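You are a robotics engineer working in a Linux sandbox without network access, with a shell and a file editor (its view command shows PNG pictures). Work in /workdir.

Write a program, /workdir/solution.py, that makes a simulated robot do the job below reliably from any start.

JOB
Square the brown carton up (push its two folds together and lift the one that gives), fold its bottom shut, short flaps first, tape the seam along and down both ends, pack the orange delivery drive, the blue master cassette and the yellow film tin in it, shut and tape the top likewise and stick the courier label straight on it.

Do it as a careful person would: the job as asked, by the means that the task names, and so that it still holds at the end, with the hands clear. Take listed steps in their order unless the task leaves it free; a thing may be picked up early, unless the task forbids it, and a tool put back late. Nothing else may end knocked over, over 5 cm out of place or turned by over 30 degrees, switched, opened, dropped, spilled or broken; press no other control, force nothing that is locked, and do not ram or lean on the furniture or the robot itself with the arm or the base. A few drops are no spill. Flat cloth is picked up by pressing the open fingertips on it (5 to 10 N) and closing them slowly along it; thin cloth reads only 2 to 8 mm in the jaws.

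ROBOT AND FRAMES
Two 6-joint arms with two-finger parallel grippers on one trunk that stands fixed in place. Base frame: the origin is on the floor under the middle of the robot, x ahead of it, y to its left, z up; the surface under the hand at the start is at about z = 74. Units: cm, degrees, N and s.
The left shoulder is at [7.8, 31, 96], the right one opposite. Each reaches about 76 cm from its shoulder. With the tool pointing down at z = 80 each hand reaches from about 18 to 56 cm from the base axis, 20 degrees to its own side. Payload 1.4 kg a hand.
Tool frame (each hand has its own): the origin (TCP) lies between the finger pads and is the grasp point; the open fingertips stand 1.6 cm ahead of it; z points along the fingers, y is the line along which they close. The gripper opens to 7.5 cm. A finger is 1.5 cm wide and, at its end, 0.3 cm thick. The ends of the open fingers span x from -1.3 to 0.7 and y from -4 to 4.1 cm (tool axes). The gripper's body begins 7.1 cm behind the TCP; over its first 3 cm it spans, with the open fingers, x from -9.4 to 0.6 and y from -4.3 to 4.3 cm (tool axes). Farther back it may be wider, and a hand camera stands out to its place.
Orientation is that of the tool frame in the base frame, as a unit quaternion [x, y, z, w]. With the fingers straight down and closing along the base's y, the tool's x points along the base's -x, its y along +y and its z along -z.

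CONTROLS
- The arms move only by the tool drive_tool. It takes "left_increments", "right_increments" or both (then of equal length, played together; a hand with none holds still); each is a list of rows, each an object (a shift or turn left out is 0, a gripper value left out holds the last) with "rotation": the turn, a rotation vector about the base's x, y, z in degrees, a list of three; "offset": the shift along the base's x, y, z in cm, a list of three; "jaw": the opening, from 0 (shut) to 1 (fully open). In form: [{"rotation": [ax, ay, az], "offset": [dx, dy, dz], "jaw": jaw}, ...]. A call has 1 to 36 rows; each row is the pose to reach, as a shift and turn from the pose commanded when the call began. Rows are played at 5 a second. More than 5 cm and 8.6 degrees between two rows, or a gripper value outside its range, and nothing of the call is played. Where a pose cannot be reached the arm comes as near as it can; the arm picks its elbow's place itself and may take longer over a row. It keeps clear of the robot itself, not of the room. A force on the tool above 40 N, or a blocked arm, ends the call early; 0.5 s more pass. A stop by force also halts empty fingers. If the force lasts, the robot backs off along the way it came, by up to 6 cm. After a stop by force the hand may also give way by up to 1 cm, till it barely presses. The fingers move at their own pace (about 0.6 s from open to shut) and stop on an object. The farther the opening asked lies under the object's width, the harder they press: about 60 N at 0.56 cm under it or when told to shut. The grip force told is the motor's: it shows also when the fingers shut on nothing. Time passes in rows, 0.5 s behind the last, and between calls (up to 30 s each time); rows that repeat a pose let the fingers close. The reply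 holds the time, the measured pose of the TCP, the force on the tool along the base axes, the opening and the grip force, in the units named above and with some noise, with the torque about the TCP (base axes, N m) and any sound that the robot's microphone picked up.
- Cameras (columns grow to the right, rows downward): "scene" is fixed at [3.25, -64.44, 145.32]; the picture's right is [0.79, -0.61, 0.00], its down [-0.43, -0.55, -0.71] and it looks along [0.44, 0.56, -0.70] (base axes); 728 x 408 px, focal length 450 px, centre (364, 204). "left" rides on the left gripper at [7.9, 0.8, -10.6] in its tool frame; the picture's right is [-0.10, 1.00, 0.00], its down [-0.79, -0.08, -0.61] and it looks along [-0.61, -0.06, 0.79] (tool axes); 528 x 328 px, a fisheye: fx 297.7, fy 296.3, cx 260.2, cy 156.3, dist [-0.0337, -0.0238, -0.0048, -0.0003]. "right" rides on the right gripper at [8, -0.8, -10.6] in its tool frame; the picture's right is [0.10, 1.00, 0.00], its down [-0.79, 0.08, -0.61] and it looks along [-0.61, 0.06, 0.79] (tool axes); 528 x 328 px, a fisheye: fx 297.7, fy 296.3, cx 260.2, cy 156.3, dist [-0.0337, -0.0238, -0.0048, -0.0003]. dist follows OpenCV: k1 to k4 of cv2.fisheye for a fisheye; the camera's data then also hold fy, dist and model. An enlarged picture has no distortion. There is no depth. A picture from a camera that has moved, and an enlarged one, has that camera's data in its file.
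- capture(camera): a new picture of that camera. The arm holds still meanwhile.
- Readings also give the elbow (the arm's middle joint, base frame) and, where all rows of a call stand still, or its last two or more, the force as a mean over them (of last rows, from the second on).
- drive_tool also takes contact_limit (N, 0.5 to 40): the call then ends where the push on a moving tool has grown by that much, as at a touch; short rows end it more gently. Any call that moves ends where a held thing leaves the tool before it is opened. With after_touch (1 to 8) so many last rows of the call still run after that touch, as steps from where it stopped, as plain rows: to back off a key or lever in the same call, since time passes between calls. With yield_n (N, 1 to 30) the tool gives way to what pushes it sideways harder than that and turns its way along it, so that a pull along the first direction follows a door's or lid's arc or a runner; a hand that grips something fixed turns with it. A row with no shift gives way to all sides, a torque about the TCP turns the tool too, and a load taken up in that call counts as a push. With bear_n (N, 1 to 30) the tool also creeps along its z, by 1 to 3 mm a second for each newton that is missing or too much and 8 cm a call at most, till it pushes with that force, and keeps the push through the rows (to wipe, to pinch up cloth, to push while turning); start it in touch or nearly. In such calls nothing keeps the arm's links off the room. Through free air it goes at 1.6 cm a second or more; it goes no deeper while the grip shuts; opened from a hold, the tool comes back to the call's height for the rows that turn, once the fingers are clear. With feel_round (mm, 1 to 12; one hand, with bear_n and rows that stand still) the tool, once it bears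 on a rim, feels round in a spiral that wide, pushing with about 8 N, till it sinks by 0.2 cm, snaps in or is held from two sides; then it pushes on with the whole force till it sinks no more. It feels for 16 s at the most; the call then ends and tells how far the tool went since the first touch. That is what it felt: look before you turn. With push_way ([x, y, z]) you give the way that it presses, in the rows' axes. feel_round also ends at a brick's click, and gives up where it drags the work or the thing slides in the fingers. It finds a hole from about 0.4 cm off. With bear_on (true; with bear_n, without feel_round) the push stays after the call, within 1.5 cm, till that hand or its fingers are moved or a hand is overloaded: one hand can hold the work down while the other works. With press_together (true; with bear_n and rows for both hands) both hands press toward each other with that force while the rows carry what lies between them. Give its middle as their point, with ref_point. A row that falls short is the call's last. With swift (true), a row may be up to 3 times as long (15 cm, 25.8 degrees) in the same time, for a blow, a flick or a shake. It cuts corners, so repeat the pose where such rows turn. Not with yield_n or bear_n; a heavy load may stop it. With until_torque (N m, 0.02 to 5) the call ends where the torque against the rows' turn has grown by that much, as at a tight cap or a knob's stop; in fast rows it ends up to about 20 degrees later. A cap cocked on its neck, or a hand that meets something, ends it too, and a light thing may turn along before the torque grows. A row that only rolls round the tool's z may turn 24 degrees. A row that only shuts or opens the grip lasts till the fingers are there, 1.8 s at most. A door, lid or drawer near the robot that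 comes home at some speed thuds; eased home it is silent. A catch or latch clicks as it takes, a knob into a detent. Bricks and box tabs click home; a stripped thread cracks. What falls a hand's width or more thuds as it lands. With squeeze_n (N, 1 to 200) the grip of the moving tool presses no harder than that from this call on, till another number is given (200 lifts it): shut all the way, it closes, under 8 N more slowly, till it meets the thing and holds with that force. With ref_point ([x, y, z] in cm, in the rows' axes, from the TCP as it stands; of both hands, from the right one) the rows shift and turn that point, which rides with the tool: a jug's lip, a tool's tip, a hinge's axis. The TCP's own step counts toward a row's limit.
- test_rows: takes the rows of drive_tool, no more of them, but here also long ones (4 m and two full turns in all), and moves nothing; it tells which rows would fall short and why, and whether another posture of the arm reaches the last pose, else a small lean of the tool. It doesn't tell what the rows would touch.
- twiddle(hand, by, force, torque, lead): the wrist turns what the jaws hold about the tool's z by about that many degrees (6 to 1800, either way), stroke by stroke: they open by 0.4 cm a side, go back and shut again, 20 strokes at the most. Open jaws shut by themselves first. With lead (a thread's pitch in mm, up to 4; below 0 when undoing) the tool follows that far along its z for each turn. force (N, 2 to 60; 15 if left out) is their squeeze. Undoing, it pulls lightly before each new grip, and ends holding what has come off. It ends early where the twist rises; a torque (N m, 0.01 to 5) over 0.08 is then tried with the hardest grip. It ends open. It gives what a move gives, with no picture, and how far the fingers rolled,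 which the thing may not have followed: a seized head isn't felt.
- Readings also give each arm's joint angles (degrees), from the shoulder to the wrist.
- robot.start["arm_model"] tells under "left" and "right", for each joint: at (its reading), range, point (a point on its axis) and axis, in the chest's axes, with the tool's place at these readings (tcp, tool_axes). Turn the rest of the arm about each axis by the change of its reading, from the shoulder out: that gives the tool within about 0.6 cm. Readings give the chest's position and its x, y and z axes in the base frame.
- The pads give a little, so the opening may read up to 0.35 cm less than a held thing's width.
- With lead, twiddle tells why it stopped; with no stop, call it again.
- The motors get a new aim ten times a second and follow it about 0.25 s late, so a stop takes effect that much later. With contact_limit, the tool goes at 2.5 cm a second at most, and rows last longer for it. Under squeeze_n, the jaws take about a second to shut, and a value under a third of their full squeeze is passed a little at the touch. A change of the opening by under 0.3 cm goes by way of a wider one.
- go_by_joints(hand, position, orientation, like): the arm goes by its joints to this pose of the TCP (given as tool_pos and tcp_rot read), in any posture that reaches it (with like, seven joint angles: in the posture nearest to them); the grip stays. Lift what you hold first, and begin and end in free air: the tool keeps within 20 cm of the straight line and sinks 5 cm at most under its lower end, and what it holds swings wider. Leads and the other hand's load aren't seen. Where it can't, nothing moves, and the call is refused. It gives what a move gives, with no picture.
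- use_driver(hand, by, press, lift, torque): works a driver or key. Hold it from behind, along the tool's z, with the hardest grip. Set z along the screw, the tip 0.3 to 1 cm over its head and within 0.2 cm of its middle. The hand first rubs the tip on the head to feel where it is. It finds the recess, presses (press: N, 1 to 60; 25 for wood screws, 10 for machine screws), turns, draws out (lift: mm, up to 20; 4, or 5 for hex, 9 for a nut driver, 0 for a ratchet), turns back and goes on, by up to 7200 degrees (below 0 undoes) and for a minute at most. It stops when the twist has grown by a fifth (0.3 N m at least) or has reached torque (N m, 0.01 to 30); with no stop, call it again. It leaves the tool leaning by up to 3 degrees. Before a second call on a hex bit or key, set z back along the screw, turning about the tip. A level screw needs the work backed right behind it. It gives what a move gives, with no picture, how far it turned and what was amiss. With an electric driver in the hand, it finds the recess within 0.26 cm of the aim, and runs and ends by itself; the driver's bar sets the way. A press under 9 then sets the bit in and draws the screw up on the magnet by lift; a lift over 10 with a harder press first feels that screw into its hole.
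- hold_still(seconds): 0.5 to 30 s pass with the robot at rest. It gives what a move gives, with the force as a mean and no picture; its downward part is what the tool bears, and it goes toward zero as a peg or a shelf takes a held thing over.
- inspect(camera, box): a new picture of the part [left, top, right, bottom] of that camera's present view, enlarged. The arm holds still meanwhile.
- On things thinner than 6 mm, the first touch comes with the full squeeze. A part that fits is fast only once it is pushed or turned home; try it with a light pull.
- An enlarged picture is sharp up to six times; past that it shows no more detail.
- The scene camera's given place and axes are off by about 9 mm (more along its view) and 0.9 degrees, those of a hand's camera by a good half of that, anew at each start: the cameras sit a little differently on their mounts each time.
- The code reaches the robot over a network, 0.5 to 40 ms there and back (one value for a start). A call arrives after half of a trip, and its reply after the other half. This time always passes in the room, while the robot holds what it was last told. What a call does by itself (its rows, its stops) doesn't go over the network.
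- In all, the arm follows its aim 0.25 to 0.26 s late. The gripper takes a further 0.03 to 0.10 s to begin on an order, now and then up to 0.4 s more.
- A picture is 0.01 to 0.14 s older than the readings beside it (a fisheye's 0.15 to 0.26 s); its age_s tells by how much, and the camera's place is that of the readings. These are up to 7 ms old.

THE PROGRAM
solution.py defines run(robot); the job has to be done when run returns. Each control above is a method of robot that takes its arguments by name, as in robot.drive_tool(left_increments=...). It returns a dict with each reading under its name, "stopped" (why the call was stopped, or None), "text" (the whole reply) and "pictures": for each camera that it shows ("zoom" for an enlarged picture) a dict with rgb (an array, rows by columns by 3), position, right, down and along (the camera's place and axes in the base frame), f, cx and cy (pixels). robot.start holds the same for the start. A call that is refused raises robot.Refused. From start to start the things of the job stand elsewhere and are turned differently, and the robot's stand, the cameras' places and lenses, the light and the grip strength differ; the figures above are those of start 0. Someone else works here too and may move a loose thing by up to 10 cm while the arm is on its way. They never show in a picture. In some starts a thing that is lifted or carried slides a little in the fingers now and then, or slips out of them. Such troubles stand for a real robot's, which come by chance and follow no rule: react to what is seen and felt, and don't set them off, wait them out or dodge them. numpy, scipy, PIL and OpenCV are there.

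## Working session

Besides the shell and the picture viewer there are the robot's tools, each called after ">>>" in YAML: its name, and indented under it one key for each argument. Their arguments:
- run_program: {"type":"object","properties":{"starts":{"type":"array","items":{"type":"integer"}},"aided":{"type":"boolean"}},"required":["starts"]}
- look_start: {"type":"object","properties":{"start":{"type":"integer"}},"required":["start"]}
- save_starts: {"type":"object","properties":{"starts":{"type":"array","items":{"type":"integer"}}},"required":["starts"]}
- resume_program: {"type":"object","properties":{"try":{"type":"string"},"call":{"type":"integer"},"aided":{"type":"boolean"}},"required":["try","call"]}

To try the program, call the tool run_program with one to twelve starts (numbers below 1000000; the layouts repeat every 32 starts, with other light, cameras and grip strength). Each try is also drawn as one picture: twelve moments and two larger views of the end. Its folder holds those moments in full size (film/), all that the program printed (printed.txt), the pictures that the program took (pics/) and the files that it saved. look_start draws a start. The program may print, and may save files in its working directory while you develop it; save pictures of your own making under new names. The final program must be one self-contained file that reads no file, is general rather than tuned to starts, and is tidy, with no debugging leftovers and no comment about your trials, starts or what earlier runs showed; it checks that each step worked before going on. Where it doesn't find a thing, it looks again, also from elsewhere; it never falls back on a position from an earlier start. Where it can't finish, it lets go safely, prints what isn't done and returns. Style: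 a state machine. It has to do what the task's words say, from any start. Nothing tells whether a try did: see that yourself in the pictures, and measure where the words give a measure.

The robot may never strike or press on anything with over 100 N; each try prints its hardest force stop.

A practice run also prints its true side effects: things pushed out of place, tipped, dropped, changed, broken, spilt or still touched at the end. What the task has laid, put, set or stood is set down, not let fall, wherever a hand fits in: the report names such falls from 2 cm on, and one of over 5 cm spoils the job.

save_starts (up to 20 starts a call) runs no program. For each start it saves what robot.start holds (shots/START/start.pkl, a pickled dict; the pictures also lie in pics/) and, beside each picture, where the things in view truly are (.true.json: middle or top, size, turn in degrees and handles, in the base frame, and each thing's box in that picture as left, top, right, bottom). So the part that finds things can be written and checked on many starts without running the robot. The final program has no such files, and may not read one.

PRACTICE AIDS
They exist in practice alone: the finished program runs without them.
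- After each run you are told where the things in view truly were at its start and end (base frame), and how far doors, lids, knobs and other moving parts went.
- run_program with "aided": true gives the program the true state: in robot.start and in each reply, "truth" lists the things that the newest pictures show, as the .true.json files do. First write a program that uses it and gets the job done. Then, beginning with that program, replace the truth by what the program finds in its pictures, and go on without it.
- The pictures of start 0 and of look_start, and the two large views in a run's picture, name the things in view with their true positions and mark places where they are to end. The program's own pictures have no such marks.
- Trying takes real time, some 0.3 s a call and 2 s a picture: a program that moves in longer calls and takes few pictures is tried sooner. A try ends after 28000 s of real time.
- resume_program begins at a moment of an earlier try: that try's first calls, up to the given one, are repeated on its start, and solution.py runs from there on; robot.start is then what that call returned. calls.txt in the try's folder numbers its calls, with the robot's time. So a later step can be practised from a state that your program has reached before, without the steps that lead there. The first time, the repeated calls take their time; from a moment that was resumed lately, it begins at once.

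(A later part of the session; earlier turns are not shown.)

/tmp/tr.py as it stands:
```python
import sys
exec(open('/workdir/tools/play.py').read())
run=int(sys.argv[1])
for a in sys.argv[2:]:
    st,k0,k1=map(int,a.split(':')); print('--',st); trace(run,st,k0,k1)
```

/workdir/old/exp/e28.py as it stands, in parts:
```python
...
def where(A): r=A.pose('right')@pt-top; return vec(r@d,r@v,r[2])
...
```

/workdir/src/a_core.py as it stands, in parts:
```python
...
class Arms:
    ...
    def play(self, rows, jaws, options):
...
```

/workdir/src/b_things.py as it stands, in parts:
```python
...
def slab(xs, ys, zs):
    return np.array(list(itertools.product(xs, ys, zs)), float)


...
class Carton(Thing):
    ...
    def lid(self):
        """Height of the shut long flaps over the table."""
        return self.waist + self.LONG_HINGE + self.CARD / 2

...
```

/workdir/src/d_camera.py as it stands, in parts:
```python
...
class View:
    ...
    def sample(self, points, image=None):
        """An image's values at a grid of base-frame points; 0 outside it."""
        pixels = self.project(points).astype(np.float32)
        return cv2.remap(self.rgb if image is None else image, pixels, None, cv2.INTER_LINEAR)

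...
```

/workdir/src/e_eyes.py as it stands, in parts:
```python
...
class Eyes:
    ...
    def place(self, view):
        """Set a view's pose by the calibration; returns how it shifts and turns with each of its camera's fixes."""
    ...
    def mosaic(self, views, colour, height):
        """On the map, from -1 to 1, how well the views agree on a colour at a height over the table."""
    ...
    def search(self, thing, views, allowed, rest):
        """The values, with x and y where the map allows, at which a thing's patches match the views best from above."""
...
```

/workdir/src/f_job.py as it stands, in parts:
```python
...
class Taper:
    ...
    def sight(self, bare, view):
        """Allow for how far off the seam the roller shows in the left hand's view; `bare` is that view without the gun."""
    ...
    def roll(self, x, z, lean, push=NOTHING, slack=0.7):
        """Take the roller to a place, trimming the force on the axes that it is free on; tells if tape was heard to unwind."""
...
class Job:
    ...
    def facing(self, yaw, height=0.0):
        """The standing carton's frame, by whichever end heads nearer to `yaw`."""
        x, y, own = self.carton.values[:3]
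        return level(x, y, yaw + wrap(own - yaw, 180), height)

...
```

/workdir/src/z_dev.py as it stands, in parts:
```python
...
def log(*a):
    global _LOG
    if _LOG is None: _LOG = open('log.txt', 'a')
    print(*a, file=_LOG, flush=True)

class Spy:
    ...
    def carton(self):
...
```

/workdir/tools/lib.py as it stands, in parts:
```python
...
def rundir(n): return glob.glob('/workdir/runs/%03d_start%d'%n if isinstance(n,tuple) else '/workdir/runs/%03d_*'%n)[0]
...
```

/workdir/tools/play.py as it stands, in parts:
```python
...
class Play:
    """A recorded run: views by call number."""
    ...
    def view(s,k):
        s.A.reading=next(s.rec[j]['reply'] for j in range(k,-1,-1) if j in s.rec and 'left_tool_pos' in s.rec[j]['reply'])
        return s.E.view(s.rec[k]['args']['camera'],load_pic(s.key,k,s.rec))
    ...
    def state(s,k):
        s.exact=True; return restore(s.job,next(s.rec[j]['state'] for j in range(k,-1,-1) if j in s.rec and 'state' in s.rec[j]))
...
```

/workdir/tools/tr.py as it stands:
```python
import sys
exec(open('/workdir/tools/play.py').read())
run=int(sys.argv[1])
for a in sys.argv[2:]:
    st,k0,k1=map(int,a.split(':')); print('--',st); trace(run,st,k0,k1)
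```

```bash
cd /workdir; cat > tmp/s4.py <<'E'
import pickle,numpy as np
D=pickle.load(open('tmp/sight.pkl','rb')); ys=np.arange(-70,71)/10
R={}
for d in D:
    m=np.convolve(((d['st']*(1+d['ch'])-1)*d['seen']).mean(0),np.ones(49)/49,'same'); mid=ys[m>m.max()-.01].mean()
    for name,sl in (('1-5',slice(4,9)),('-1-3',slice(2,7)),('0-2',slice(3,6)),('-2-1',slice(1,5))):
        L=np.log(d['light'][sl].mean(0)+.01); dip=(np.minimum(np.roll(L,4),np.roll(L,-4))-L)*(abs(ys)<2.5)
        R.setdefault(name,[]).append((dip.max(),(mid-d['troller'])-(ys[dip.argmax()]-d['tseam'][1])))
for n,r in R.items():
    r=np.array(r); ok=r[:,0]>.07; print(n,ok.sum(),len(r),r[ok,1].mean().round(2),r[ok,1].std().round(2),r[ok,1].min().round(1),r[ok,1].max().round(1),[(D[i]['key'][1:],r[i].round(2).tolist()) for i in np.where(~ok)[0]])
E
python3 tmp/s4.py; python3 - <<'E'
import json
L=json.load(open('/workdir/tools/layouts.json')); print(str(L)[:700])
E
```

```text
1-5 39 49 -0.41 0.16 -0.7 -0.0 [((33, 421), [0.0, -4.29]), ((36, 593), [0.07, -0.42]), ((38, 335), [0.02, 0.32]), ((12, 252), [0.03, -0.58]), ((12, 360), [0.02, 0.35]), ((13, 252), [0.07, -0.62]), ((13, 351), [0.02, -2.49]), ((16, 391), [0.0, -0.43]), ((42, 335), [0.02, 0.33]), ((42, 598), [0.04, 0.56])]
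-1-3 43 49 -0.39 0.23 -0.8 0.6 [((33, 421), [0.0, 4.81]), ((38, 335), [0.0, -0.28]), ((12, 360), [0.01, 0.45]), ((13, 351), [0.0, -0.19]), ((16, 391), [0.03, -0.43]), ((42, 335), [0.01, 0.33])]
0-2 43 49 -0.39 0.23 -0.8 0.6 [((33, 421), [0.0, 4.81]), ((38, 335), [0.0, -0.08]), ((12, 360), [0.0, 0.75]), ((13, 351), [0.0, -0.69]), ((16, 391), [0.01, -0.43]), ((42, 335), [0.0, -2.17])]
-2-1 43 49 -0.37 0.22 -0.8 0.6 [((33, 421), [0.0, 4.81]), ((38, 335), [0.0, -1.58]), ((12, 360), [0.01, 0.55]), ((13, 252), [0.04, -0.72]), ((13, 351), [0.0, -0.69]), ((42, 335), [0.03, -0.37])]
{'0': {'carton': [39.50010266294887, -16.163159914622227, -121.0], 'feeder': [61.37540230041636, 12.497831166763014, -97.0], 'table': [21, -54], 'leaflet': [70.7, -20, -90], 'gun': [41.6, -41.85, 3]}, '1': {'carton': [37.992354272097984, -11.944794428244233, -103.0], 'feeder': [61.37540230041636, 11.197831166763013, -97.0], 'table': [22, -54], 'leaflet': [70.7, -20, -90], 'gun': [45.6, -39.85, 3]}, '2': {'carton': [39.368693836893556, -20.98814875769838, -83.0], 'feeder': [60.73936970537729, 8.829669684742598, -79.0], 'table': [21, -66], 'leaflet': [71.7, -25, -90], 'gun': [42.6, -57.85, 3]}, '3': {'carton': [37.67699196054675, -13.760980454275854, -84.0], 'feeder': [62.00197589671079, 20.39
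```

```bash
cd /workdir; grep -h -o "front [0-9]*" runs/07[469]_*/log.txt | tr '\n' ' '; echo; ls -d runs/07[469]_* | tr '\n' ' '; python3 - <<'E'
import json
L=json.load(open('/workdir/tools/layouts.json')); print({k:v['table'][0] for k,v in L.items()})
E
cat > tmp/f1.py <<'E'
exec(open('/workdir/tools/play.py').read())
ims=[]
for run,st in ((79,16),(79,39),(79,21),(79,12)):
    P=Play(run,st); k=int(re.search(r'#(\d+) t\d+ == survey',open(rundir((run,st))+'/log.txt').read())[1]); P.state(k)
    views=P.first+[P.view(j) for j in P.shots[:15]]
    for v in views: P.E.place(v)
    pale=P.E.mosaic(views,'pale',0); print(st,np.round((pale>.2).mean(1)[:44:2],2))
    ims.append(np.clip(128+127*pale,0,255).astype(np.uint8)[::-1,::-1])
cv2.imwrite('tmp/o.png',np.hstack(ims))
E
python3 tmp/f1.py
```

```text
front 24 front 24 front 24 front 30 front 34 front 28 front 28 front 16 front 38 front 28 front 29 front 16 front 24 front 24 front 34 front 28 front 28 front 16 front 38 front 28 front 29 front 28 front 24 front 30 front 34 front 28 front 28 front 28 front 16 front 34 front 28 front 28 front 28 front 24 front 16 front 29 
runs/074_start32 runs/074_start33 runs/074_start34 runs/074_start35 runs/074_start36 runs/074_start37 runs/074_start38 runs/074_start39 runs/074_start40 runs/074_start41 runs/074_start42 runs/074_start43 runs/076_start32 runs/076_start33 runs/076_start36 runs/076_start37 runs/076_start38 runs/076_start39 runs/076_start40 runs/076_start41 runs/076_start42 runs/076_start43 runs/076_start66 runs/076_start67 runs/079_start12 runs/079_start13 runs/079_start14 runs/079_start15 runs/079_start16 runs/079_start17 runs/079_start18 runs/079_start19 runs/079_start20 runs/079_start21 runs/079_start39 runs/079_start42 {'0': 21, '1': 22, '2': 21, '3': 27, '4': 34, '5':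 28, '6': 28, '7': 26, '8': 38, '9': 30, '10': 27, '11': 29}
16 [0.37 0.36 0.33 0.32 0.29 0.26 0.22 0.18 0.15 0.11 0.01 0.01 0.   0.   0.   0.   0.   0.   0.21 0.67 0.69 0.74]
39 [0.21 0.38 0.3  0.22 0.14 0.1  0.11 0.13 0.14 0.1  0.02 0.01 0.01 0.52 0.53 0.51 0.5  0.47 0.43 0.41 0.42 0.43]
21 [0.17 0.15 0.12 0.11 0.1  0.09 0.07 0.05 0.51 0.57 0.59 0.51 0.46 0.42 0.42 0.44 0.44 0.42 0.45 0.49 0.48 0.46]
12 [0.03 0.   0.02 0.03 0.03 0.03 0.02 0.02 0.03 0.03 0.03 0.03 0.01 0.   0.   0.   0.   0.   0.52 0.61 0.55 0.52]
```

View /workdir/tmp/o.png

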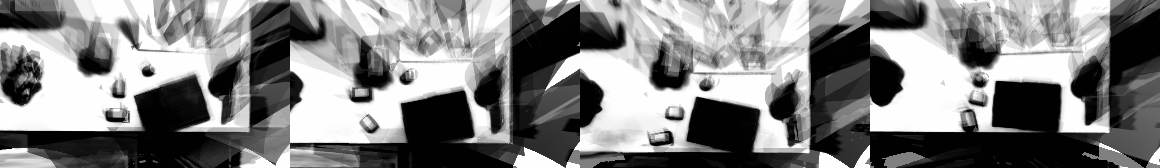

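```bash
cd /workdir; for r in 079 076; do for f in runs/${r}_*/log.txt; do echo "$(echo $f | sed -E 's/.*start([0-9]+).*/\1/') $(grep -E '== (square_up|widen|stand_up|short_flaps)|short_flaps:|stand_up:' $f | grep -v 'p-\?0 ' | sed -E 's/.*== ([a-z_]+).* box ([^ ]+ y[-0-9]+) r[-0-9]+ p[-0-9]+ (.*)/\1 \2 \3/; s/ top.*//; s/square_up [^ ]+ [^ ]+/sq/; s/widen [^ ]+ [^ ]+/wi/; s/short_flaps [^ ]+ [^ ]+/sf/' | tr '\n' '|' | cut -c1-200)"; done; done; sed -n 60,100p tools/replica.py; cat exp/r5.py
```

```text
12 sq th52|stand_up 41.2,-3.3,85.4 y-15 th88 bot 1/4/-1/-1|sf th87 bot 94/96/-1/-1|
13 sq th51|stand_up 42.4,1.7,85.4 y5 th79 bot 15/22/-1/-1|sf th87 bot 104/105/-1/-1|
14 sq th21|sq th17|sq th18|sq th16|
15 sq th53|stand_up 42.3,0.6,85.4 y4 th83 bot 34/38/-1/-1|sf th87 bot 105/106/-1/-1|
16 sq th51|stand_up 40.4,-3.2,85.4 y7 th81 bot 8/21/-10/-1|sf th87 bot 96/97/-10/-1|
17 sq th51|stand_up 40.3,-4.6,85.4 y5 th79 bot 13/23/-1/-1|sf th87 bot 104/105/-1/-1|
18 sq th52|stand_up 42.5,-2.5,85.4 y4 th80 bot 18/25/-1/-1|sf th87 bot 104/105/-1/-1|
19 sq th54|stand_up 41.6,-3.0,85.4 y-16 th88 bot 1/4/-1/-1|sf th79 bot 1/4/-1/-1|
20 sq th53|stand_up 41.5,-3.1,85.4 y-16 th89 bot 1/3/-1/-1|!! #169 short_flaps: a flap did not fold|sf th77 bot 0/2/0/-1|
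21 sq th50|stand_up 40.5,1.2,85.4 y-2 th80 bot 9/8/-1/-1|sf th87 bot 96/97/-1/-1|
39 sq th55|stand_up 42.9,-1.1,85.4 y9 th74 bot 15/13/-1/-1|sf th87 bot 102/103/-1/-1|
42 sq th50|stand_up 38.6,-8.4,85.4 y4 th84 bot 36/43/-1/-1|sf th87 bot 104/105/-1/-1|
32 sq th20|wi th43|stand_up 39.9,-1.0,85.4 y6 th86 bot 54/34/-1/0|sf th87 bot 110/111/-1/0|
33 sq th19|wi th40|stand_up 40.0,-2.6,85.4 y6 th85 bot 52/38/-1/-1|sf th87 bot 110/111/-1/-1|
36 sq th20|wi th42|stand_up 42.1,-0.3,85.4 y10 th81 bot 37/29/-3/-1|sf th87 bot 112/113/-1/-1|
37 sq th20|wi th40|stand_up 42.4,0.2,85.4 y6 th84 bot 47/36/-1/-1|sf th87 bot 111/112/-1/-1|
38 sq th20|wi th42|stand_up 42.8,-1.2,85.4 y8 th83 bot 42/31/-2/-1|sf th87 bot 110/110/-1/-1|
39 sq th20|wi th39|stand_up 42.6,0.4,85.4 y5 th83 bot 44/35/-2/-1|sf th87 bot 108/109/-1/-1|
40 sq th20|wi th41|stand_up 44.1,-0.5,85.4 y6 th84 bot 43/35/-2/-1|sf th87 bot 104/105/-1/-1|
41 sq th20|wi th40|stand_up 42.7,0.5,85.4 y6 th86 bot 54/34/-1/0|sf th87 bot 111/112/-1/0|
42 sq th29|wi th40|!! #260 stand_up: the carton was not found|wi th45 bot 0/0/1/0|!! #303 stand_up: a pose was out of reach|wi th45 bot 0/0/1/0|!! #338 stand_up: a pose was out of reach|
43 sq th19|wi th38|stand_up 42.8,-2.0,85.4 y6 th85 bot 49/38/-1/-1|sf th87 bot 110/110/-1/-1|
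66 sq th20|wi th40|stand_up 40.5,-8.0,85.4 y6 th86 bot 58/41/0/-1|sf th87 bot 111/112/-1/-1|
67 sq th20|wi th40|stand_up 41.9,-2.6,85.4 y6 th84 bot 47/32/-1/-1|sf th87 bot 106/107/-1/-1|
        s.m=m=mujoco.MjModel.from_xml_string(xml); s.d=mujoco.MjData(m)
        s.ci=np.array([m.joint(n).qposadr[0] for n,_ in s.cre])
        s.isflap=np.array(['flap' in n for n,_ in s.cre]); s.rest=np.zeros(len(s.cre))
        for w in('left','back','right'): s.d.joint(w+' wall').qpos=0.035; m.qpos_spring[m.joint(w+' wall').qposadr[0]]=0.035
        s.qi={h:[m.joint(h+str(k)).qposadr[0] for k in range(6)] for h in HANDS}; s.ai={h:[m.actuator(h+str(k)).id for k in range(6)] for h in HANDS}
        s.cmd={h:s.M[h].tool for h in HANDS}; s.q={h:s.M[h].at.copy() for h in HANDS}; s.jaw={h:1. for h in HANDS}; s.jc=dict(s.jaw)
        for h in HANDS:
            for n in'pn': s.d.joint(h+'f'+n).qpos=.0375
        s.hits={}; s.frames=[]; s.n=0; s.names=[m.geom(i).name for i in range(m.ngeom)]
        s._run(0.1,s.q); s.start=dict(s._reply(),arm_model=d['arm_model'],pictures=d['pictures'])
    def put(s,B,th,flaps={}):
        d=vec(-math.cos(math.radians(th)),math.sin(math.radians(th)),0); s.d.joint('carton').qpos[:]=np.r_[B@(10*X-6.5*d)/100,Rotation.from_matrix(B.R).as_quat(scalar_first=True)]
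        for n,a in [(w+' wall',th) for w in('left','back','right')]+list(flaps.items()):
            s.d.joint(n).qpos=math.radians(a); s.m.qpos_spring[s.m.joint(n).qposadr[0]]=math.radians(a); s.rest[[c[0] for c in s.cre].index(n)]=math.radians(a)
        s._run(0.3,{}); s.hits={}
    def _run(s,dt,q1):
        n=max(1,int(round(dt/0.02))); q0=dict(s.q); m,d=s.m,s.d
        for i in range(n):
            for h in HANDS:
                d.ctrl[s.ai[h]]=np.radians(q0[h]+(q1.get(h,q0[h])-q0[h])*(i+1)/n-s.M[h].at)
                s.jc[h]+=np.clip(s.jaw[h]-(0.1 if s.jaw[h]==0 else 0)-s.jc[h],-.033,.033); d.ctrl[s.ai[h][5]+1:s.ai[h][5]+3]=s.jc[h]*.0375
            for _ in range(5):
                mujoco.mj_step(m,d,2); th=d.qpos[s.ci]; y=math.radians(9); k=9/70
                s.rest=np.maximum(s.rest,0.64*th-0.2); m.qpos_spring[s.ci]=np.where(s.isflap,np.clip(s.rest,th-0.28,th+0.28),np.clip(m.qpos_spring[s.ci],(th-y)/(1+k),(th+y)/(1+k)))
        s.q.update(q1); f=np.zeros(6)
        for i,(a,b) in enumerate(d.contact.geom[:d.ncon]):
            a,b=sorted((s.names[a],s.names[b])); arm=[x for x in(a,b) if x.startswith(('left_','right_'))]; ab=a+'|'+b
            if any('finger' not in x for x in arm) or len(arm)==2 or any(k in ab for k in('leaflet','feeder','stand')) or ('table' not in ab and 'handle' not in ab and ('gun' in ab or a in s.items or b in s.items)):
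                mujoco.mj_contactForce(m,d,i,f); key=ab.replace('fingerp','finger').replace('fingern','finger')
                if f[0]>0.05 and not ((a in s.items or b in s.items) and ('finger' in ab or 'bottom flap' in ab or (a in s.items and b in s.items) or f[0]<2)) and 'roller' not in ab: s.hits[key]=max(s.hits.get(key,0),f[0])
    def _joints(s,h): return np.degrees(s.d.qpos[s.qi[h]])+s.M[h].at
    def _force(s,h):
        q=s._joints(h); P,pts,ax=s.M[h].chain(q); J=np.vstack([np.cross(ax,P.p-pts).T/100,ax.T])
        return np.linalg.solve(J@J.T+1e-5*np.eye(6),J@s.d.qfrc_constraint[[s.m.joint(h+str(k)).dofadr[0] for k in range(6)]])
    def _reply(s,stopped=None,text=''):
        d=s.d; r={'stopped':stopped,'t':d.time,'pictures':{},'chest position':[0,0,96],'chest axes':np.eye(3).tolist()}
        for h in HANDS:
            q=s._joints(h); P=s.M[h].chain(q)[0]; F=s._force(h)
            r.update({h+'_tool_pos':P.p.tolist(),h+'_tcp_rot':Rotation.from_matrix(P.R).as_quat().tolist(),h+'_force':F[:3].tolist(),h+'_wrist_torque':F[3:].tolist(),h+'_width':200*d.joint(h+'fp').qpos[0],h+'_joint angles':np.insert(q,2,0).tolist()})
        T=[]
        for n,_ in s.cre:
def main(s):
    job=Job(s); E=job.eyes; R=s._r; lay=R.lay; m=R.m; c=job.carton; th=float(OPT.get('th',42))
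    def measure(thing,hands=None): thing.values=true_values(s.T,s.fresh,thing)
    for t in all_things(job): measure(t)
    E.locate=measure; job.flat_place=level(44,-3,0)
    for k,t in enumerate(job.items):
        b=m.body(TRUE_NAME[t.name]); R.d.qpos[m.jnt_qposadr[b.jntadr[0]]:][:2]=(.45,.5+.12*k)
    R.put(level(44,-5,90)@Pose(.4*Z,turn(X,90))@Pose(6.5*spoke(180-th)),th); s.hold_still(seconds=.1)
    for t in all_things(job): measure(t)
    t0=c.values[3]; c.values+=R.rng.normal(0,1,4)*(.4,.3,.7,.7)
    trace_moves(job,OPT.get('t','').split(','))
    try: job.stand_up()
    finally: log('!%.0f'%t0,s.carton()[4:])
```

```bash
cd /workdir; python3 tools/tr.py 79 14:178:186 16:265:274 15:132:142 17:120:131 | cut -c1-170; grep -h '^!' runs/079_start1[46]/log.txt | cut -c1-330
```

```text
-- 14
#178 n8 l 43.7,4.4,-0.0 F-3,6,4 r 45.6,-28.3,0.3 F0,-5,4 box 44.9,-11.9,74.6 y1 r0 p90 th2 
#179 n8 l 43.6,4.4,0.3 F0,6,2 r 45.5,-28.0,0.3 F-1,-8,5 box 44.9,-11.7,74.6 y1 r0 p90 th2 
#180 n13 l 43.5,4.4,0.2 F-0,6,4 r 45.4,-27.9,0.8 F3,-8,-2 box 44.9,-11.7,74.8 y1 r-1 p90 th2 
#181 n10 l 43.5,4.4,0.2 F-0,8,5 r 45.1,-27.4,6.2 F0,-7,0 box 44.7,-11.4,77.5 y0 r-10 p91 th2 
#182 n4 l 43.6,4.5,0.3 F-0,9,3 r 45.1,-27.1,6.5 F1,-11,2 box 44.8,-11.3,77.7 y0 r-11 p91 th2 
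#183 n4 l 43.6,4.4,0.2 F-1,12,5 r 45.1,-27.0,6.5 F0,-13,1 box 44.8,-11.3,77.7 y0 r-11 p91 th2 
#184 n4 l 43.8,4.3,0.3 F0,15,5 r 45.0,-26.9,6.7 F-0,-16,3 box 44.8,-11.3,77.7 y-0 r-11 p91 th2 
#185 n4 l 43.8,4.6,0.3 F0,0,0 r 45.0,-26.6,6.8 F-0,0,-0 box 44.8,-11.7,75.4 y-1 r0 p90 th9 
#186 n1 l 43.8,4.6,0.3 F-0,0,-0 r 44.8,-26.1,7.1 F-2,0,-0 box 44.8,-11.7,75.4 y-1 r0 p90 th9 
-- 16
#265 n6 l 44.6,6.9,3.9 F-0,1,1 r 45.3,-29.4,4.5 F-4,2,0 box 43.8,-10.7,74.6 y2 r0 p90 th2 
#266 n4 l 44.5,7.1,-0.5 F-0,0,3 r 45.2,-29.6,0.2 F2,-2,4 box 43.8,-10.7,74.6 y2 r0 p90 th2 
#267 n8 l 44.4,3.9,-0.5 F-1,5,1 r 45.0,-29.2,0.2 F-3,-6,5 box 44.0,-12.6,74.6 y2 r0 p90 th2 
#268 n8 l 44.3,4.1,-0.3 F3,8,3 r 44.9,-28.8,0.3 F-0,-8,1 box 44.0,-12.3,74.7 y2 r0 p90 th2 
#269 n13 l 44.2,4.1,-0.3 F1,5,3 r 44.8,-28.8,1.1 F-0,-8,-1 box 43.9,-12.3,75.1 y2 r-1 p90 th2 
#270 n10 l 44.3,4.1,-0.3 F0,6,4 r 44.5,-28.2,6.8 F0,-7,-0 box 43.7,-12.0,77.8 y1 r-11 p91 th2 
#271 n4 l 44.2,4.1,-0.3 F2,10,6 r 44.5,-27.9,7.1 F0,-12,1 box 43.7,-11.9,78.0 y1 r-12 p91 th2 
#272 n4 l 44.2,4.1,-0.3 F-0,12,5 r 44.5,-27.8,7.1 F2,-14,2 box 43.7,-11.8,78.0 y2 r-12 p90 th2 
#273 n4 l 44.3,4.2,-0.3 F1,0,-1 r 44.9,-27.2,7.2 F0,-1,-1 box 43.8,-12.2,75.6 y2 r-0 p90 th10 
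#274 n1 l 44.3,4.3,-0.3 F0,1,0 r 44.4,-26.5,7.5 F-1,0,0 box 43.8,-12.2,75.6 y2 r-0 p90 th10 
-- 15
#132 n6 l 44.5,10.7,4.1 F-0,1,-0 r 43.3,-24.5,4.6 F-1,0,2 box 44.4,-6.3,74.6 y1 r0 p90 th2 
#133 n4 l 44.2,10.8,-0.3 F-2,1,4 r 42.9,-24.8,0.2 F-1,1,2 box 44.4,-6.3,74.6 y1 r0 p90 th2 
#134 n8 l 44.1,7.9,-0.3 F-2,7,2 r 42.6,-23.8,0.5 F-4,-3,3 box 44.6,-7.7,74.6 y1 r0 p90 th2 
#135 n8 l 44.2,8.0,-0.1 F1,7,4 r 42.4,-23.5,0.4 F-3,-5,1 box 44.4,-7.5,74.6 y1 r1 p90 th2 
#136 n13 l 44.2,8.0,-0.1 F-1,6,4 r 42.6,-23.3,1.4 F-2,-7,-1 box 44.5,-7.5,75.1 y1 r-1 p90 th2 
#137 n10 l 44.2,8.0,-0.1 F-1,8,6 r 42.6,-22.7,7.1 F-1,-7,1 box 44.6,-7.1,77.8 y1 r-11 p90 th2 
#138 n4 l 44.2,8.0,-0.1 F-0,10,5 r 42.6,-22.4,7.4 F-0,-10,1 box 44.6,-7.0,78.0 y0 r-11 p90 th4 
#139 n4 l 44.2,7.9,-0.1 F0,11,3 r 42.3,-20.7,8.0 F1,-9,4 box 44.4,-6.2,78.4 y-0 r0 p90 th38 
#140 n17 l 44.3,8.1,-0.1 F0,3,3 r 42.0,-6.2,12.9 F-0,-2,0 box 44.3,1.1,80.8 y-2 r0 p91 th111 
#141 n16 l 44.1,8.0,2.6 F3,0,-2 r 42.8,-23.4,11.3 F-1,-1,-1 box 44.0,-5.1,79.6 y-0 r-0 p90 th53 
#142 n9 l 32.3,6.0,22.2 F1,-2,1 r 42.8,-23.4,11.3 F-0,0,-1 box 44.0,-5.2,79.6 y-0 r-0 p90 th53 
-- 17
#120 n6 l 42.5,6.4,4.5 F-1,-0,-0 r 42.7,-30.3,4.6 F-1,-0,0 box 43.0,-11.0,74.6 y-0 r0 p90 th2 
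#121 n4 l 42.3,6.6,-0.1 F1,-2,3 r 42.8,-30.5,0.6 F-3,1,4 box 43.0,-11.0,74.6 y-0 r0 p90 th2 
#122 n8 l 42.1,3.2,-0.1 F-3,6,3 r 42.8,-30.2,0.7 F0,-6,3 box 43.1,-12.9,74.6 y-1 r0 p90 th2 
#123 n8 l 42.1,3.3,0.1 F1,6,3 r 42.6,-30.0,0.7 F1,-10,4 box 43.1,-12.7,74.6 y-1 r0 p90 th2 
#124 n12 l 42.1,3.3,0.1 F1,7,4 r 42.5,-29.9,1.3 F0,-8,-0 box 43.0,-12.7,74.9 y-1 r-1 p90 th2 
#125 n10 l 42.1,3.3,0.1 F-1,8,4 r 42.3,-29.2,7.0 F-3,-7,-0 box 42.9,-12.3,77.8 y-1 r-11 p90 th2 
#126 n4 l 42.1,3.3,0.1 F0,10,4 r 42.3,-29.0,7.2 F0,-11,2 box 42.9,-12.3,77.8 y-1 r-11 p90 th2 
#127 n4 l 42.1,3.2,0.2 F-1,12,5 r 42.2,-28.9,7.1 F0,-12,2 box 42.9,-12.3,77.8 y-1 r-10 p90 th4 
#128 n4 l 42.1,3.1,0.2 F1,14,5 r 42.0,-27.0,8.2 F-1,-13,6 box 42.8,-11.3,78.4 y-2 r0 p90 th38 
#129 n17 l 42.2,3.4,0.1 F0,3,3 r 42.1,-12.3,12.9 F0,-2,1 box 42.7,-3.8,80.7 y-4 r1 p90 th113 
#130 n16 l 42.1,3.3,2.8 F0,-0,-1 r 42.5,-29.6,11.4 F-2,-1,-0 box 42.3,-10.4,79.4 y-3 r-0 p90 th51 
#131 n10 l 31.2,2.8,22.4 F2,-2,-0 r 42.6,-29.6,11.4 F-1,-0,-1 box 42.3,-10.4,79.4 y-3 r-0 p90 th51 
!! #144 square_up: the carton did not open
!! #185 square_up: stopped in row 4 (right hand): the force on the tool passed its limit at 40 N (the readings are from after the stop); the commanded pose is now the measured one
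!! #257 widen: the carton did not open
!! #322 widen: the carton did not open
!! #394 widen: the carton did not open
!! #466 widen: the carton did not open
!! #467 Not done: widen and the steps after it.
!! #73 survey: the label feeder was not found
!! #273 square_up: stopped in row 4 (right hand): the force on the tool passed its limit at 40 N (the readings are from after the stop); the commanded pose is now the measured one
!! #529 turn_over: the carton did not swing round
!! #581 recover: the carton was not found
!! #635 recover: the carton was not found
!! #688 recover: the carton was not found
!! #688 Not done: turn_over and the steps after it.
```

```bash
cd /workdir; cut -c1-170 runs/079_start14/log.txt | sed -n 6,30p; python3 tools/tr.py 79 14:128:137 14:228:256 | cut -c1-170
```

```text
#103 t117 == clear  box 37.8,-20.5,74.6 y-18 r0 p90 th2
#120 t136 == lay_out  box 45.1,-10.1,74.6 y-0 r0 p90 th2
!! #144 square_up: the carton did not open
#144 t173     box 44.8,-13.7,74.6 y1 r0 p90 th2
#174 t203 == lay_out  box 44.8,-10.3,74.6 y1 r0 p90 th2
  #185 stopped: stopped in row 4 (right hand): the force on the tool passed its limit at 40 N (the readings are from after the stop); the commanded pose is now the measur
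!! #185 square_up: stopped in row 4 (right hand): the force on the tool passed its limit at 40 N (the readings are from after the stop); the commanded pose is now the mea
#185 t224    L[16.6,-1.1,-0.5] F0,0,-0 w0.0| R[-15.3,5.8,-0.2] F0,-0,-0 w0.4|  box 44.8,-11.7,75.4 y-1 r0 p90 th9
#222 t262 == lay_out  box 44.4,-10.1,75.0 y-1 r0 p90 th5
#239 t292 == square_up  box 44.6,-10.2,76.7 y-0 r0 p90 th21
!! #257 widen: the carton did not open
#257 t318     box 44.9,-14.6,75.7 y-3 r0 p90 th12
#287 t349 == lay_out  box 44.5,-9.7,75.2 y-2 r0 p90 th7
#304 t380 == square_up R[-6.5,17.5,-16.5] F-2,-1,2 w7.5|  box 44.4,-10.1,76.2 y-1 r-0 p90 th17
!! #322 widen: the carton did not open
#322 t405    R[-13.5,18.4,-10.2] F-1,-3,2 w7.5|  box 44.6,-14.5,75.4 y-3 r0 p90 th9
#352 t436 == lay_out  box 44.6,-9.7,75.2 y-1 r0 p90 th7
#376 t473 == square_up R[-13.9,18.2,-9.6] F-1,-2,2 w7.5|  box 44.4,-10.5,76.4 y-1 r0 p90 th18
!! #394 widen: the carton did not open
#394 t500    R[-13.4,18.3,-10.5] F-1,-2,2 w7.5|  box 44.8,-14.6,75.5 y-3 r0 p90 th10
#424 t531 == lay_out  box 44.7,-9.9,75.2 y-1 r0 p90 th7
#448 t567 == square_up R[-13.7,18.4,-9.8] F-1,-3,2 w7.5|  box 44.2,-10.3,76.1 y0 r0 p90 th16
!! #466 widen: the carton did not open
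#466 t594     box 44.7,-14.6,75.4 y-2 r0 p90 th9
!! #467 Not done: widen and the steps after it.
-- 14
#128 n4 l 43.3,2.5,0.6 F-0,-0,1 r 43.8,-22.8,7.6 F0,0,-0 box 44.8,-13.7,74.6 y1 r0 p90 th2 
#129 n17 l 43.4,3.2,0.3 F1,-1,2 r 44.7,-9.8,12.2 F0,-1,-0 box 44.8,-13.7,74.6 y1 r0 p90 th2 
#130 n16 l 44.2,4.5,3.1 F4,-2,-2 r 45.2,-27.6,10.9 F-2,-0,-1 box 44.8,-13.7,74.6 y1 r0 p90 th2 
#131 n10 l 32.9,3.5,22.8 F-1,1,-1 r 45.2,-27.5,10.9 F-0,1,-1 box 44.8,-13.7,74.6 y1 r0 p90 th2 
#132 n6 l 32.9,3.4,22.8 F-0,1,-0 r 29.3,-16.7,19.5 F3,1,1 box 44.8,-13.7,74.6 y1 r0 p90 th2 
-- 14
#228 n14 l 43.6,5.3,0.2 F0,10,5 r 44.2,-26.9,1.1 F-1,-10,1 box 44.5,-10.8,75.3 y-1 r0 p90 th9 
#229 n10 l 43.6,5.3,0.2 F1,8,5 r 43.7,-24.8,6.9 F-1,-7,0 box 44.3,-9.6,78.2 y-2 r0 p90 th36 
#230 n4 l 43.6,4.7,0.3 F1,8,3 r 43.3,-22.3,8.0 F-0,-3,2 box 44.1,-8.8,79.6 y-2 r0 p90 th52 
#231 n17 l 43.6,4.9,0.2 F1,2,2 r 43.6,-8.6,12.4 F-0,-0,-0 box 44.4,-3.1,88.2 y0 r-47 p86 th33 
#232 n16 l 43.3,4.9,2.8 F-0,-0,-2 r 43.8,-25.9,11.2 F-0,1,-0 box 44.6,-10.2,76.7 y-0 r0 p90 th21 
#233 n9 l 32.2,3.2,22.7 F-0,1,-1 r 43.8,-25.9,11.2 F0,-1,-0 box 44.6,-10.2,76.7 y-0 r0 p90 th21 
#234 n5 l 32.2,3.2,22.7 F0,0,0 r 28.3,-16.1,19.8 F2,1,1 box 44.6,-10.2,76.7 y-0 r0 p90 th21 
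#240 n6 l 44.2,7.6,5.2 F4,-3,-1 r 28.2,-16.1,19.8 F1,-0,0 box 44.6,-10.2,76.7 y-0 r0 p90 th21 
#241 n6 l 44.1,7.6,5.0 F0,-0,1 r 44.6,-26.4,7.1 F-2,-0,1 box 44.6,-10.2,76.7 y-0 r0 p90 th21 
#242 n30 l 43.8,4.9,0.2 F-1,-0,3 r 45.6,-6.1,10.7 F-1,-1,0 box 44.9,-14.6,75.7 y-3 r0 p90 th12 
#243 n16 l 44.1,8.0,5.7 F-1,0,-1 r 44.9,-24.0,12.4 F-1,1,-2 box 44.9,-14.6,75.7 y-3 r0 p90 th12 
#244 n6 l 32.5,2.8,22.5 F2,-2,0 r 44.9,-24.0,12.4 F-0,-1,-1 box 44.9,-14.6,75.7 y-3 r0 p90 th12 
#245 n5 l 32.5,2.8,22.5 F-0,1,-0 r 28.4,-16.6,19.4 F2,1,1 box 44.9,-14.6,75.7 y-3 r0 p90 th12 
#251 n5 l 39.6,10.3,20.5 F-1,-0,-2 r 28.3,-16.7,19.4 F1,-0,0 box 44.9,-14.6,75.7 y-3 r0 p90 th12 
#252 n4 l 39.6,10.3,20.5 F-0,-1,-1 r 34.5,-27.1,20.0 F-4,0,-1 box 44.9,-14.6,75.7 y-3 r0 p90 th12 
```

```bash
cd /workdir; cat > tmp/v2.py <<'E'
exec(open('/workdir/tools/play.py').read())
rows=[]
for run,st,k in ((79,13,422),(79,12,429),(79,15,287),(79,42,411)):
    P=Play(run,st); P.state(k+3); J=P.job; lid=J.facing(0,J.carton.lid); row=[]
    grid=lid@slab(np.arange(-120,121)/10,np.arange(-50,51)/10,[0]).reshape(241,101,3)
    for j in [j for j in P.shots if j<=k][-5:]:
        v=P.view(j); row.append((v.sample(grid,v.rgb.astype(np.float32))*(.5+.5*v.sample(grid,v.seen.astype(np.float32)))[...,None]).transpose(1,0,2)[:,:,::-1])
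    rows.append(np.hstack(row))
cv2.imwrite('tmp/o.png',np.vstack(rows))
E
python3 tmp/v2.py
```

```text
[ WARN:0@3.078] global loadsave.cpp:1063 imwrite_ Unsupported depth image for selected encoder is fallbacked to CV_8U.
```

View /workdir/tmp/o.png

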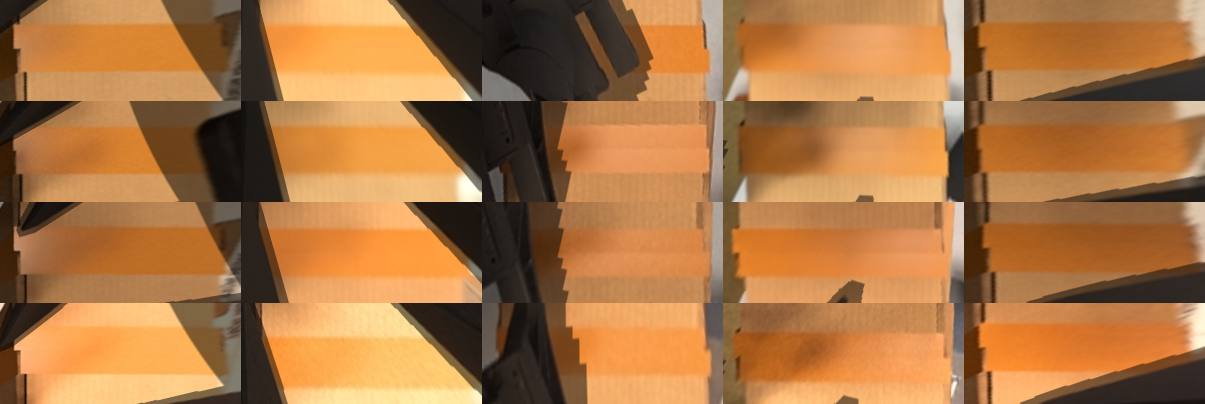

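```bash
cd /workdir; cp -r src old/src_1340; cat tools/ed.py; cat exp/a2.py; grep -n "Taper\|contrast\|check\|choose" src/z_dev.py | cut -c1-260
```

```text
def sub(f,a,b):
    f=__import__('glob').glob('/workdir/src/%s_*.py'%f)[0] if len(f)==1 else f
    s=open(f).read(); assert s.count(a)==1,(f,a[:60],s.count(a)); open(f,'w').write(s.replace(a,b))
def between(f,a,b,new):
    """replace from the start of a up to (not including) b"""
    f=__import__('glob').glob('/workdir/src/%s_*.py'%f)[0] if len(f)==1 else f
    s=open(f).read(); assert s.count(a)==1,(f,a,s.count(a)); i=s.index(a); j=s.index(b,i+len(a)) if b else len(s); open(f,'w').write(s[:i]+new+s[j:])
# whole job with real vision; logs errors against the truth (if aided)
import functools, builtins
def instrument(job,s):
    E=job.eyes; aided=bool(s.T); inner=E.measure; fit=E.fit; F=[]
    def f(*a): r=fit(*a); F.append(r); return r
    def measure(t,views,*a):
        F.clear(); ok=inner(t,views,*a); sh,v=max(F,key=lambda r:r[0]); e=0*v
        if aided:
            try: e=v-true_values(s.T,s.fresh,t); e[2]=wrap(e[2],180)*(t.name!='film tin')
            except Exception: pass
        if not ok or sh<.5 or (abs(e)>vec(2.5,1.5,5,6,15)[:len(e)]).any(): log('  #%d see %s %s %.2f err %s'%(s.n,t.name.split()[-1],'' if ok else 'NO',sh,f1(e)))
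        print(s.n,t.name,'%.2f'%sh,f1(e),file=open('shares.txt','a'))
        return ok
    E.measure,E.fit=measure,f
    sight=Taper.sight
    def logged(self,*views):
        before=self.lid; sight(self,*views); log('  #%d sight shift %.1f roller'%(s.n,(before.inv()@self.lid.p)[1]),f1(self.roller())); aided and status(job,'  ')
    Taper.sight=logged; check=Taper.check
    Taper.check=staticmethod(lambda u,n,w:(log('  #%d'%s.n,w,''.join('.x'[int(k)] for k in u)),check(u,n,w)))
    fl=E.find_label; E.find_label=lambda *a:(lambda r:(log('  #%d label %.2f skew %.1f'%(s.n,*r)),r)[1])(fl(*a))
    tc=E.tape_contrast; E.tape_contrast=lambda *a:(lambda r:(log('  #%d contrast'%s.n,' '.join('--' if np.isnan(x) else '%.0f'%(100*x) for x in r)),r)[1])(tc(*a))
    ar=View.area; View.area=lambda v,c,*a:(lambda r:(print(s.n,'area',c,'%.1f'%r,file=open('shares.txt','a')),r)[1])(ar(v,c,*a))
    pu=job.arms.push
    def push(*a):
        import sys; r=pu(*a)
        if sys._getframe(1).f_code.co_name=='feel': print(s.n,'feel',f1(r),file=open('shares.txt','a'))
        return r
    job.arms.push=push; lg=job.arms.lag
    job.arms.lag=lambda:(lambda r:(print(s.n,'lag %.1f'%r,file=open('shares.txt','a')),r)[1])(lg())
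    globals()['print']=lambda *a,**k: builtins.print(*a,**k) if 'file' in k else (log('!! #%d'%s.n,*a),aided and ':' in str(a[0]) and 'Not done' not in a[0] and status(job,'  '))
    def wrapstate(name):
        g=getattr(job,name)
        @functools.wraps(g)
        def state():
            t0=time.process_time(); nxt=g()
            if aided: status(job,'== %s'%name)
            else: log('#%d t%.0f == %s'%(s.n,job.arms.reading['t'],name))
            snapshot(job,nxt and nxt.__name__); s.save()
            if name=='plan': log('  front %.0f flat'%E.front,f1(job.flat_place.p[:2],0),'tape',f1(job.tape_place.p[:2],0),'%.0f'%heading(job.tape_place.R[:,0]),'pack',f1(job.pack_place.p[:2],0),'%.0f'%heading(job.pack_place.R[:,0]))
            if name=='look_inside' and aided and not job.unpacked:
                B,_=true_box(s.T,s.fresh); log('  ',[f1(B.inv()@s.T[TRUE_NAME[t.name]]['centre'])+' t%.0f'%s.T[TRUE_NAME[t.name]]['tilt'] for t in job.items if t not in job.unpacked])
            if name in OPT.get('v','').split(','): snap(s,job.carton.bounds()[0],18)
            return None if name==OPT.get('u') else nxt
        setattr(job,name,state)
    for n in STATES: 
        if hasattr(job,n): wrapstate(n)
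    if 'r' in OPT:
        left=[int(OPT['r'])]; rec=job.recover
        def recover(*a):
            left[0]-=1
            if left[0]<0: snap(s,job.carton.bounds()[0],25); return False
            return rec(*a)
        job.recover=recover
STATES='survey turn_gun plan clear lay_out square_up widen stand_up spread_flaps short_flaps long_flaps take_gun tape lay_gun_down check_tape turn_over pack look_inside take_label stick_label check_label tidy'.split()
def main(s):
    job=Job(s); instrument(job,s); trace_moves(job,OPT.get('t','').split(','))
    if s.saved: name=restore(job,s.saved); job.survey=getattr(job,OPT.get('s') or name)
    job.run(); log('cpu %.0f'%time.process_time())
175:_choose = Pilot.choose
176:def _logged_choose(self, plan, *a, **k):
177:    import sys; choice, room = _choose(self, plan, *a, **k)
180:Pilot.choose = _logged_choose
```

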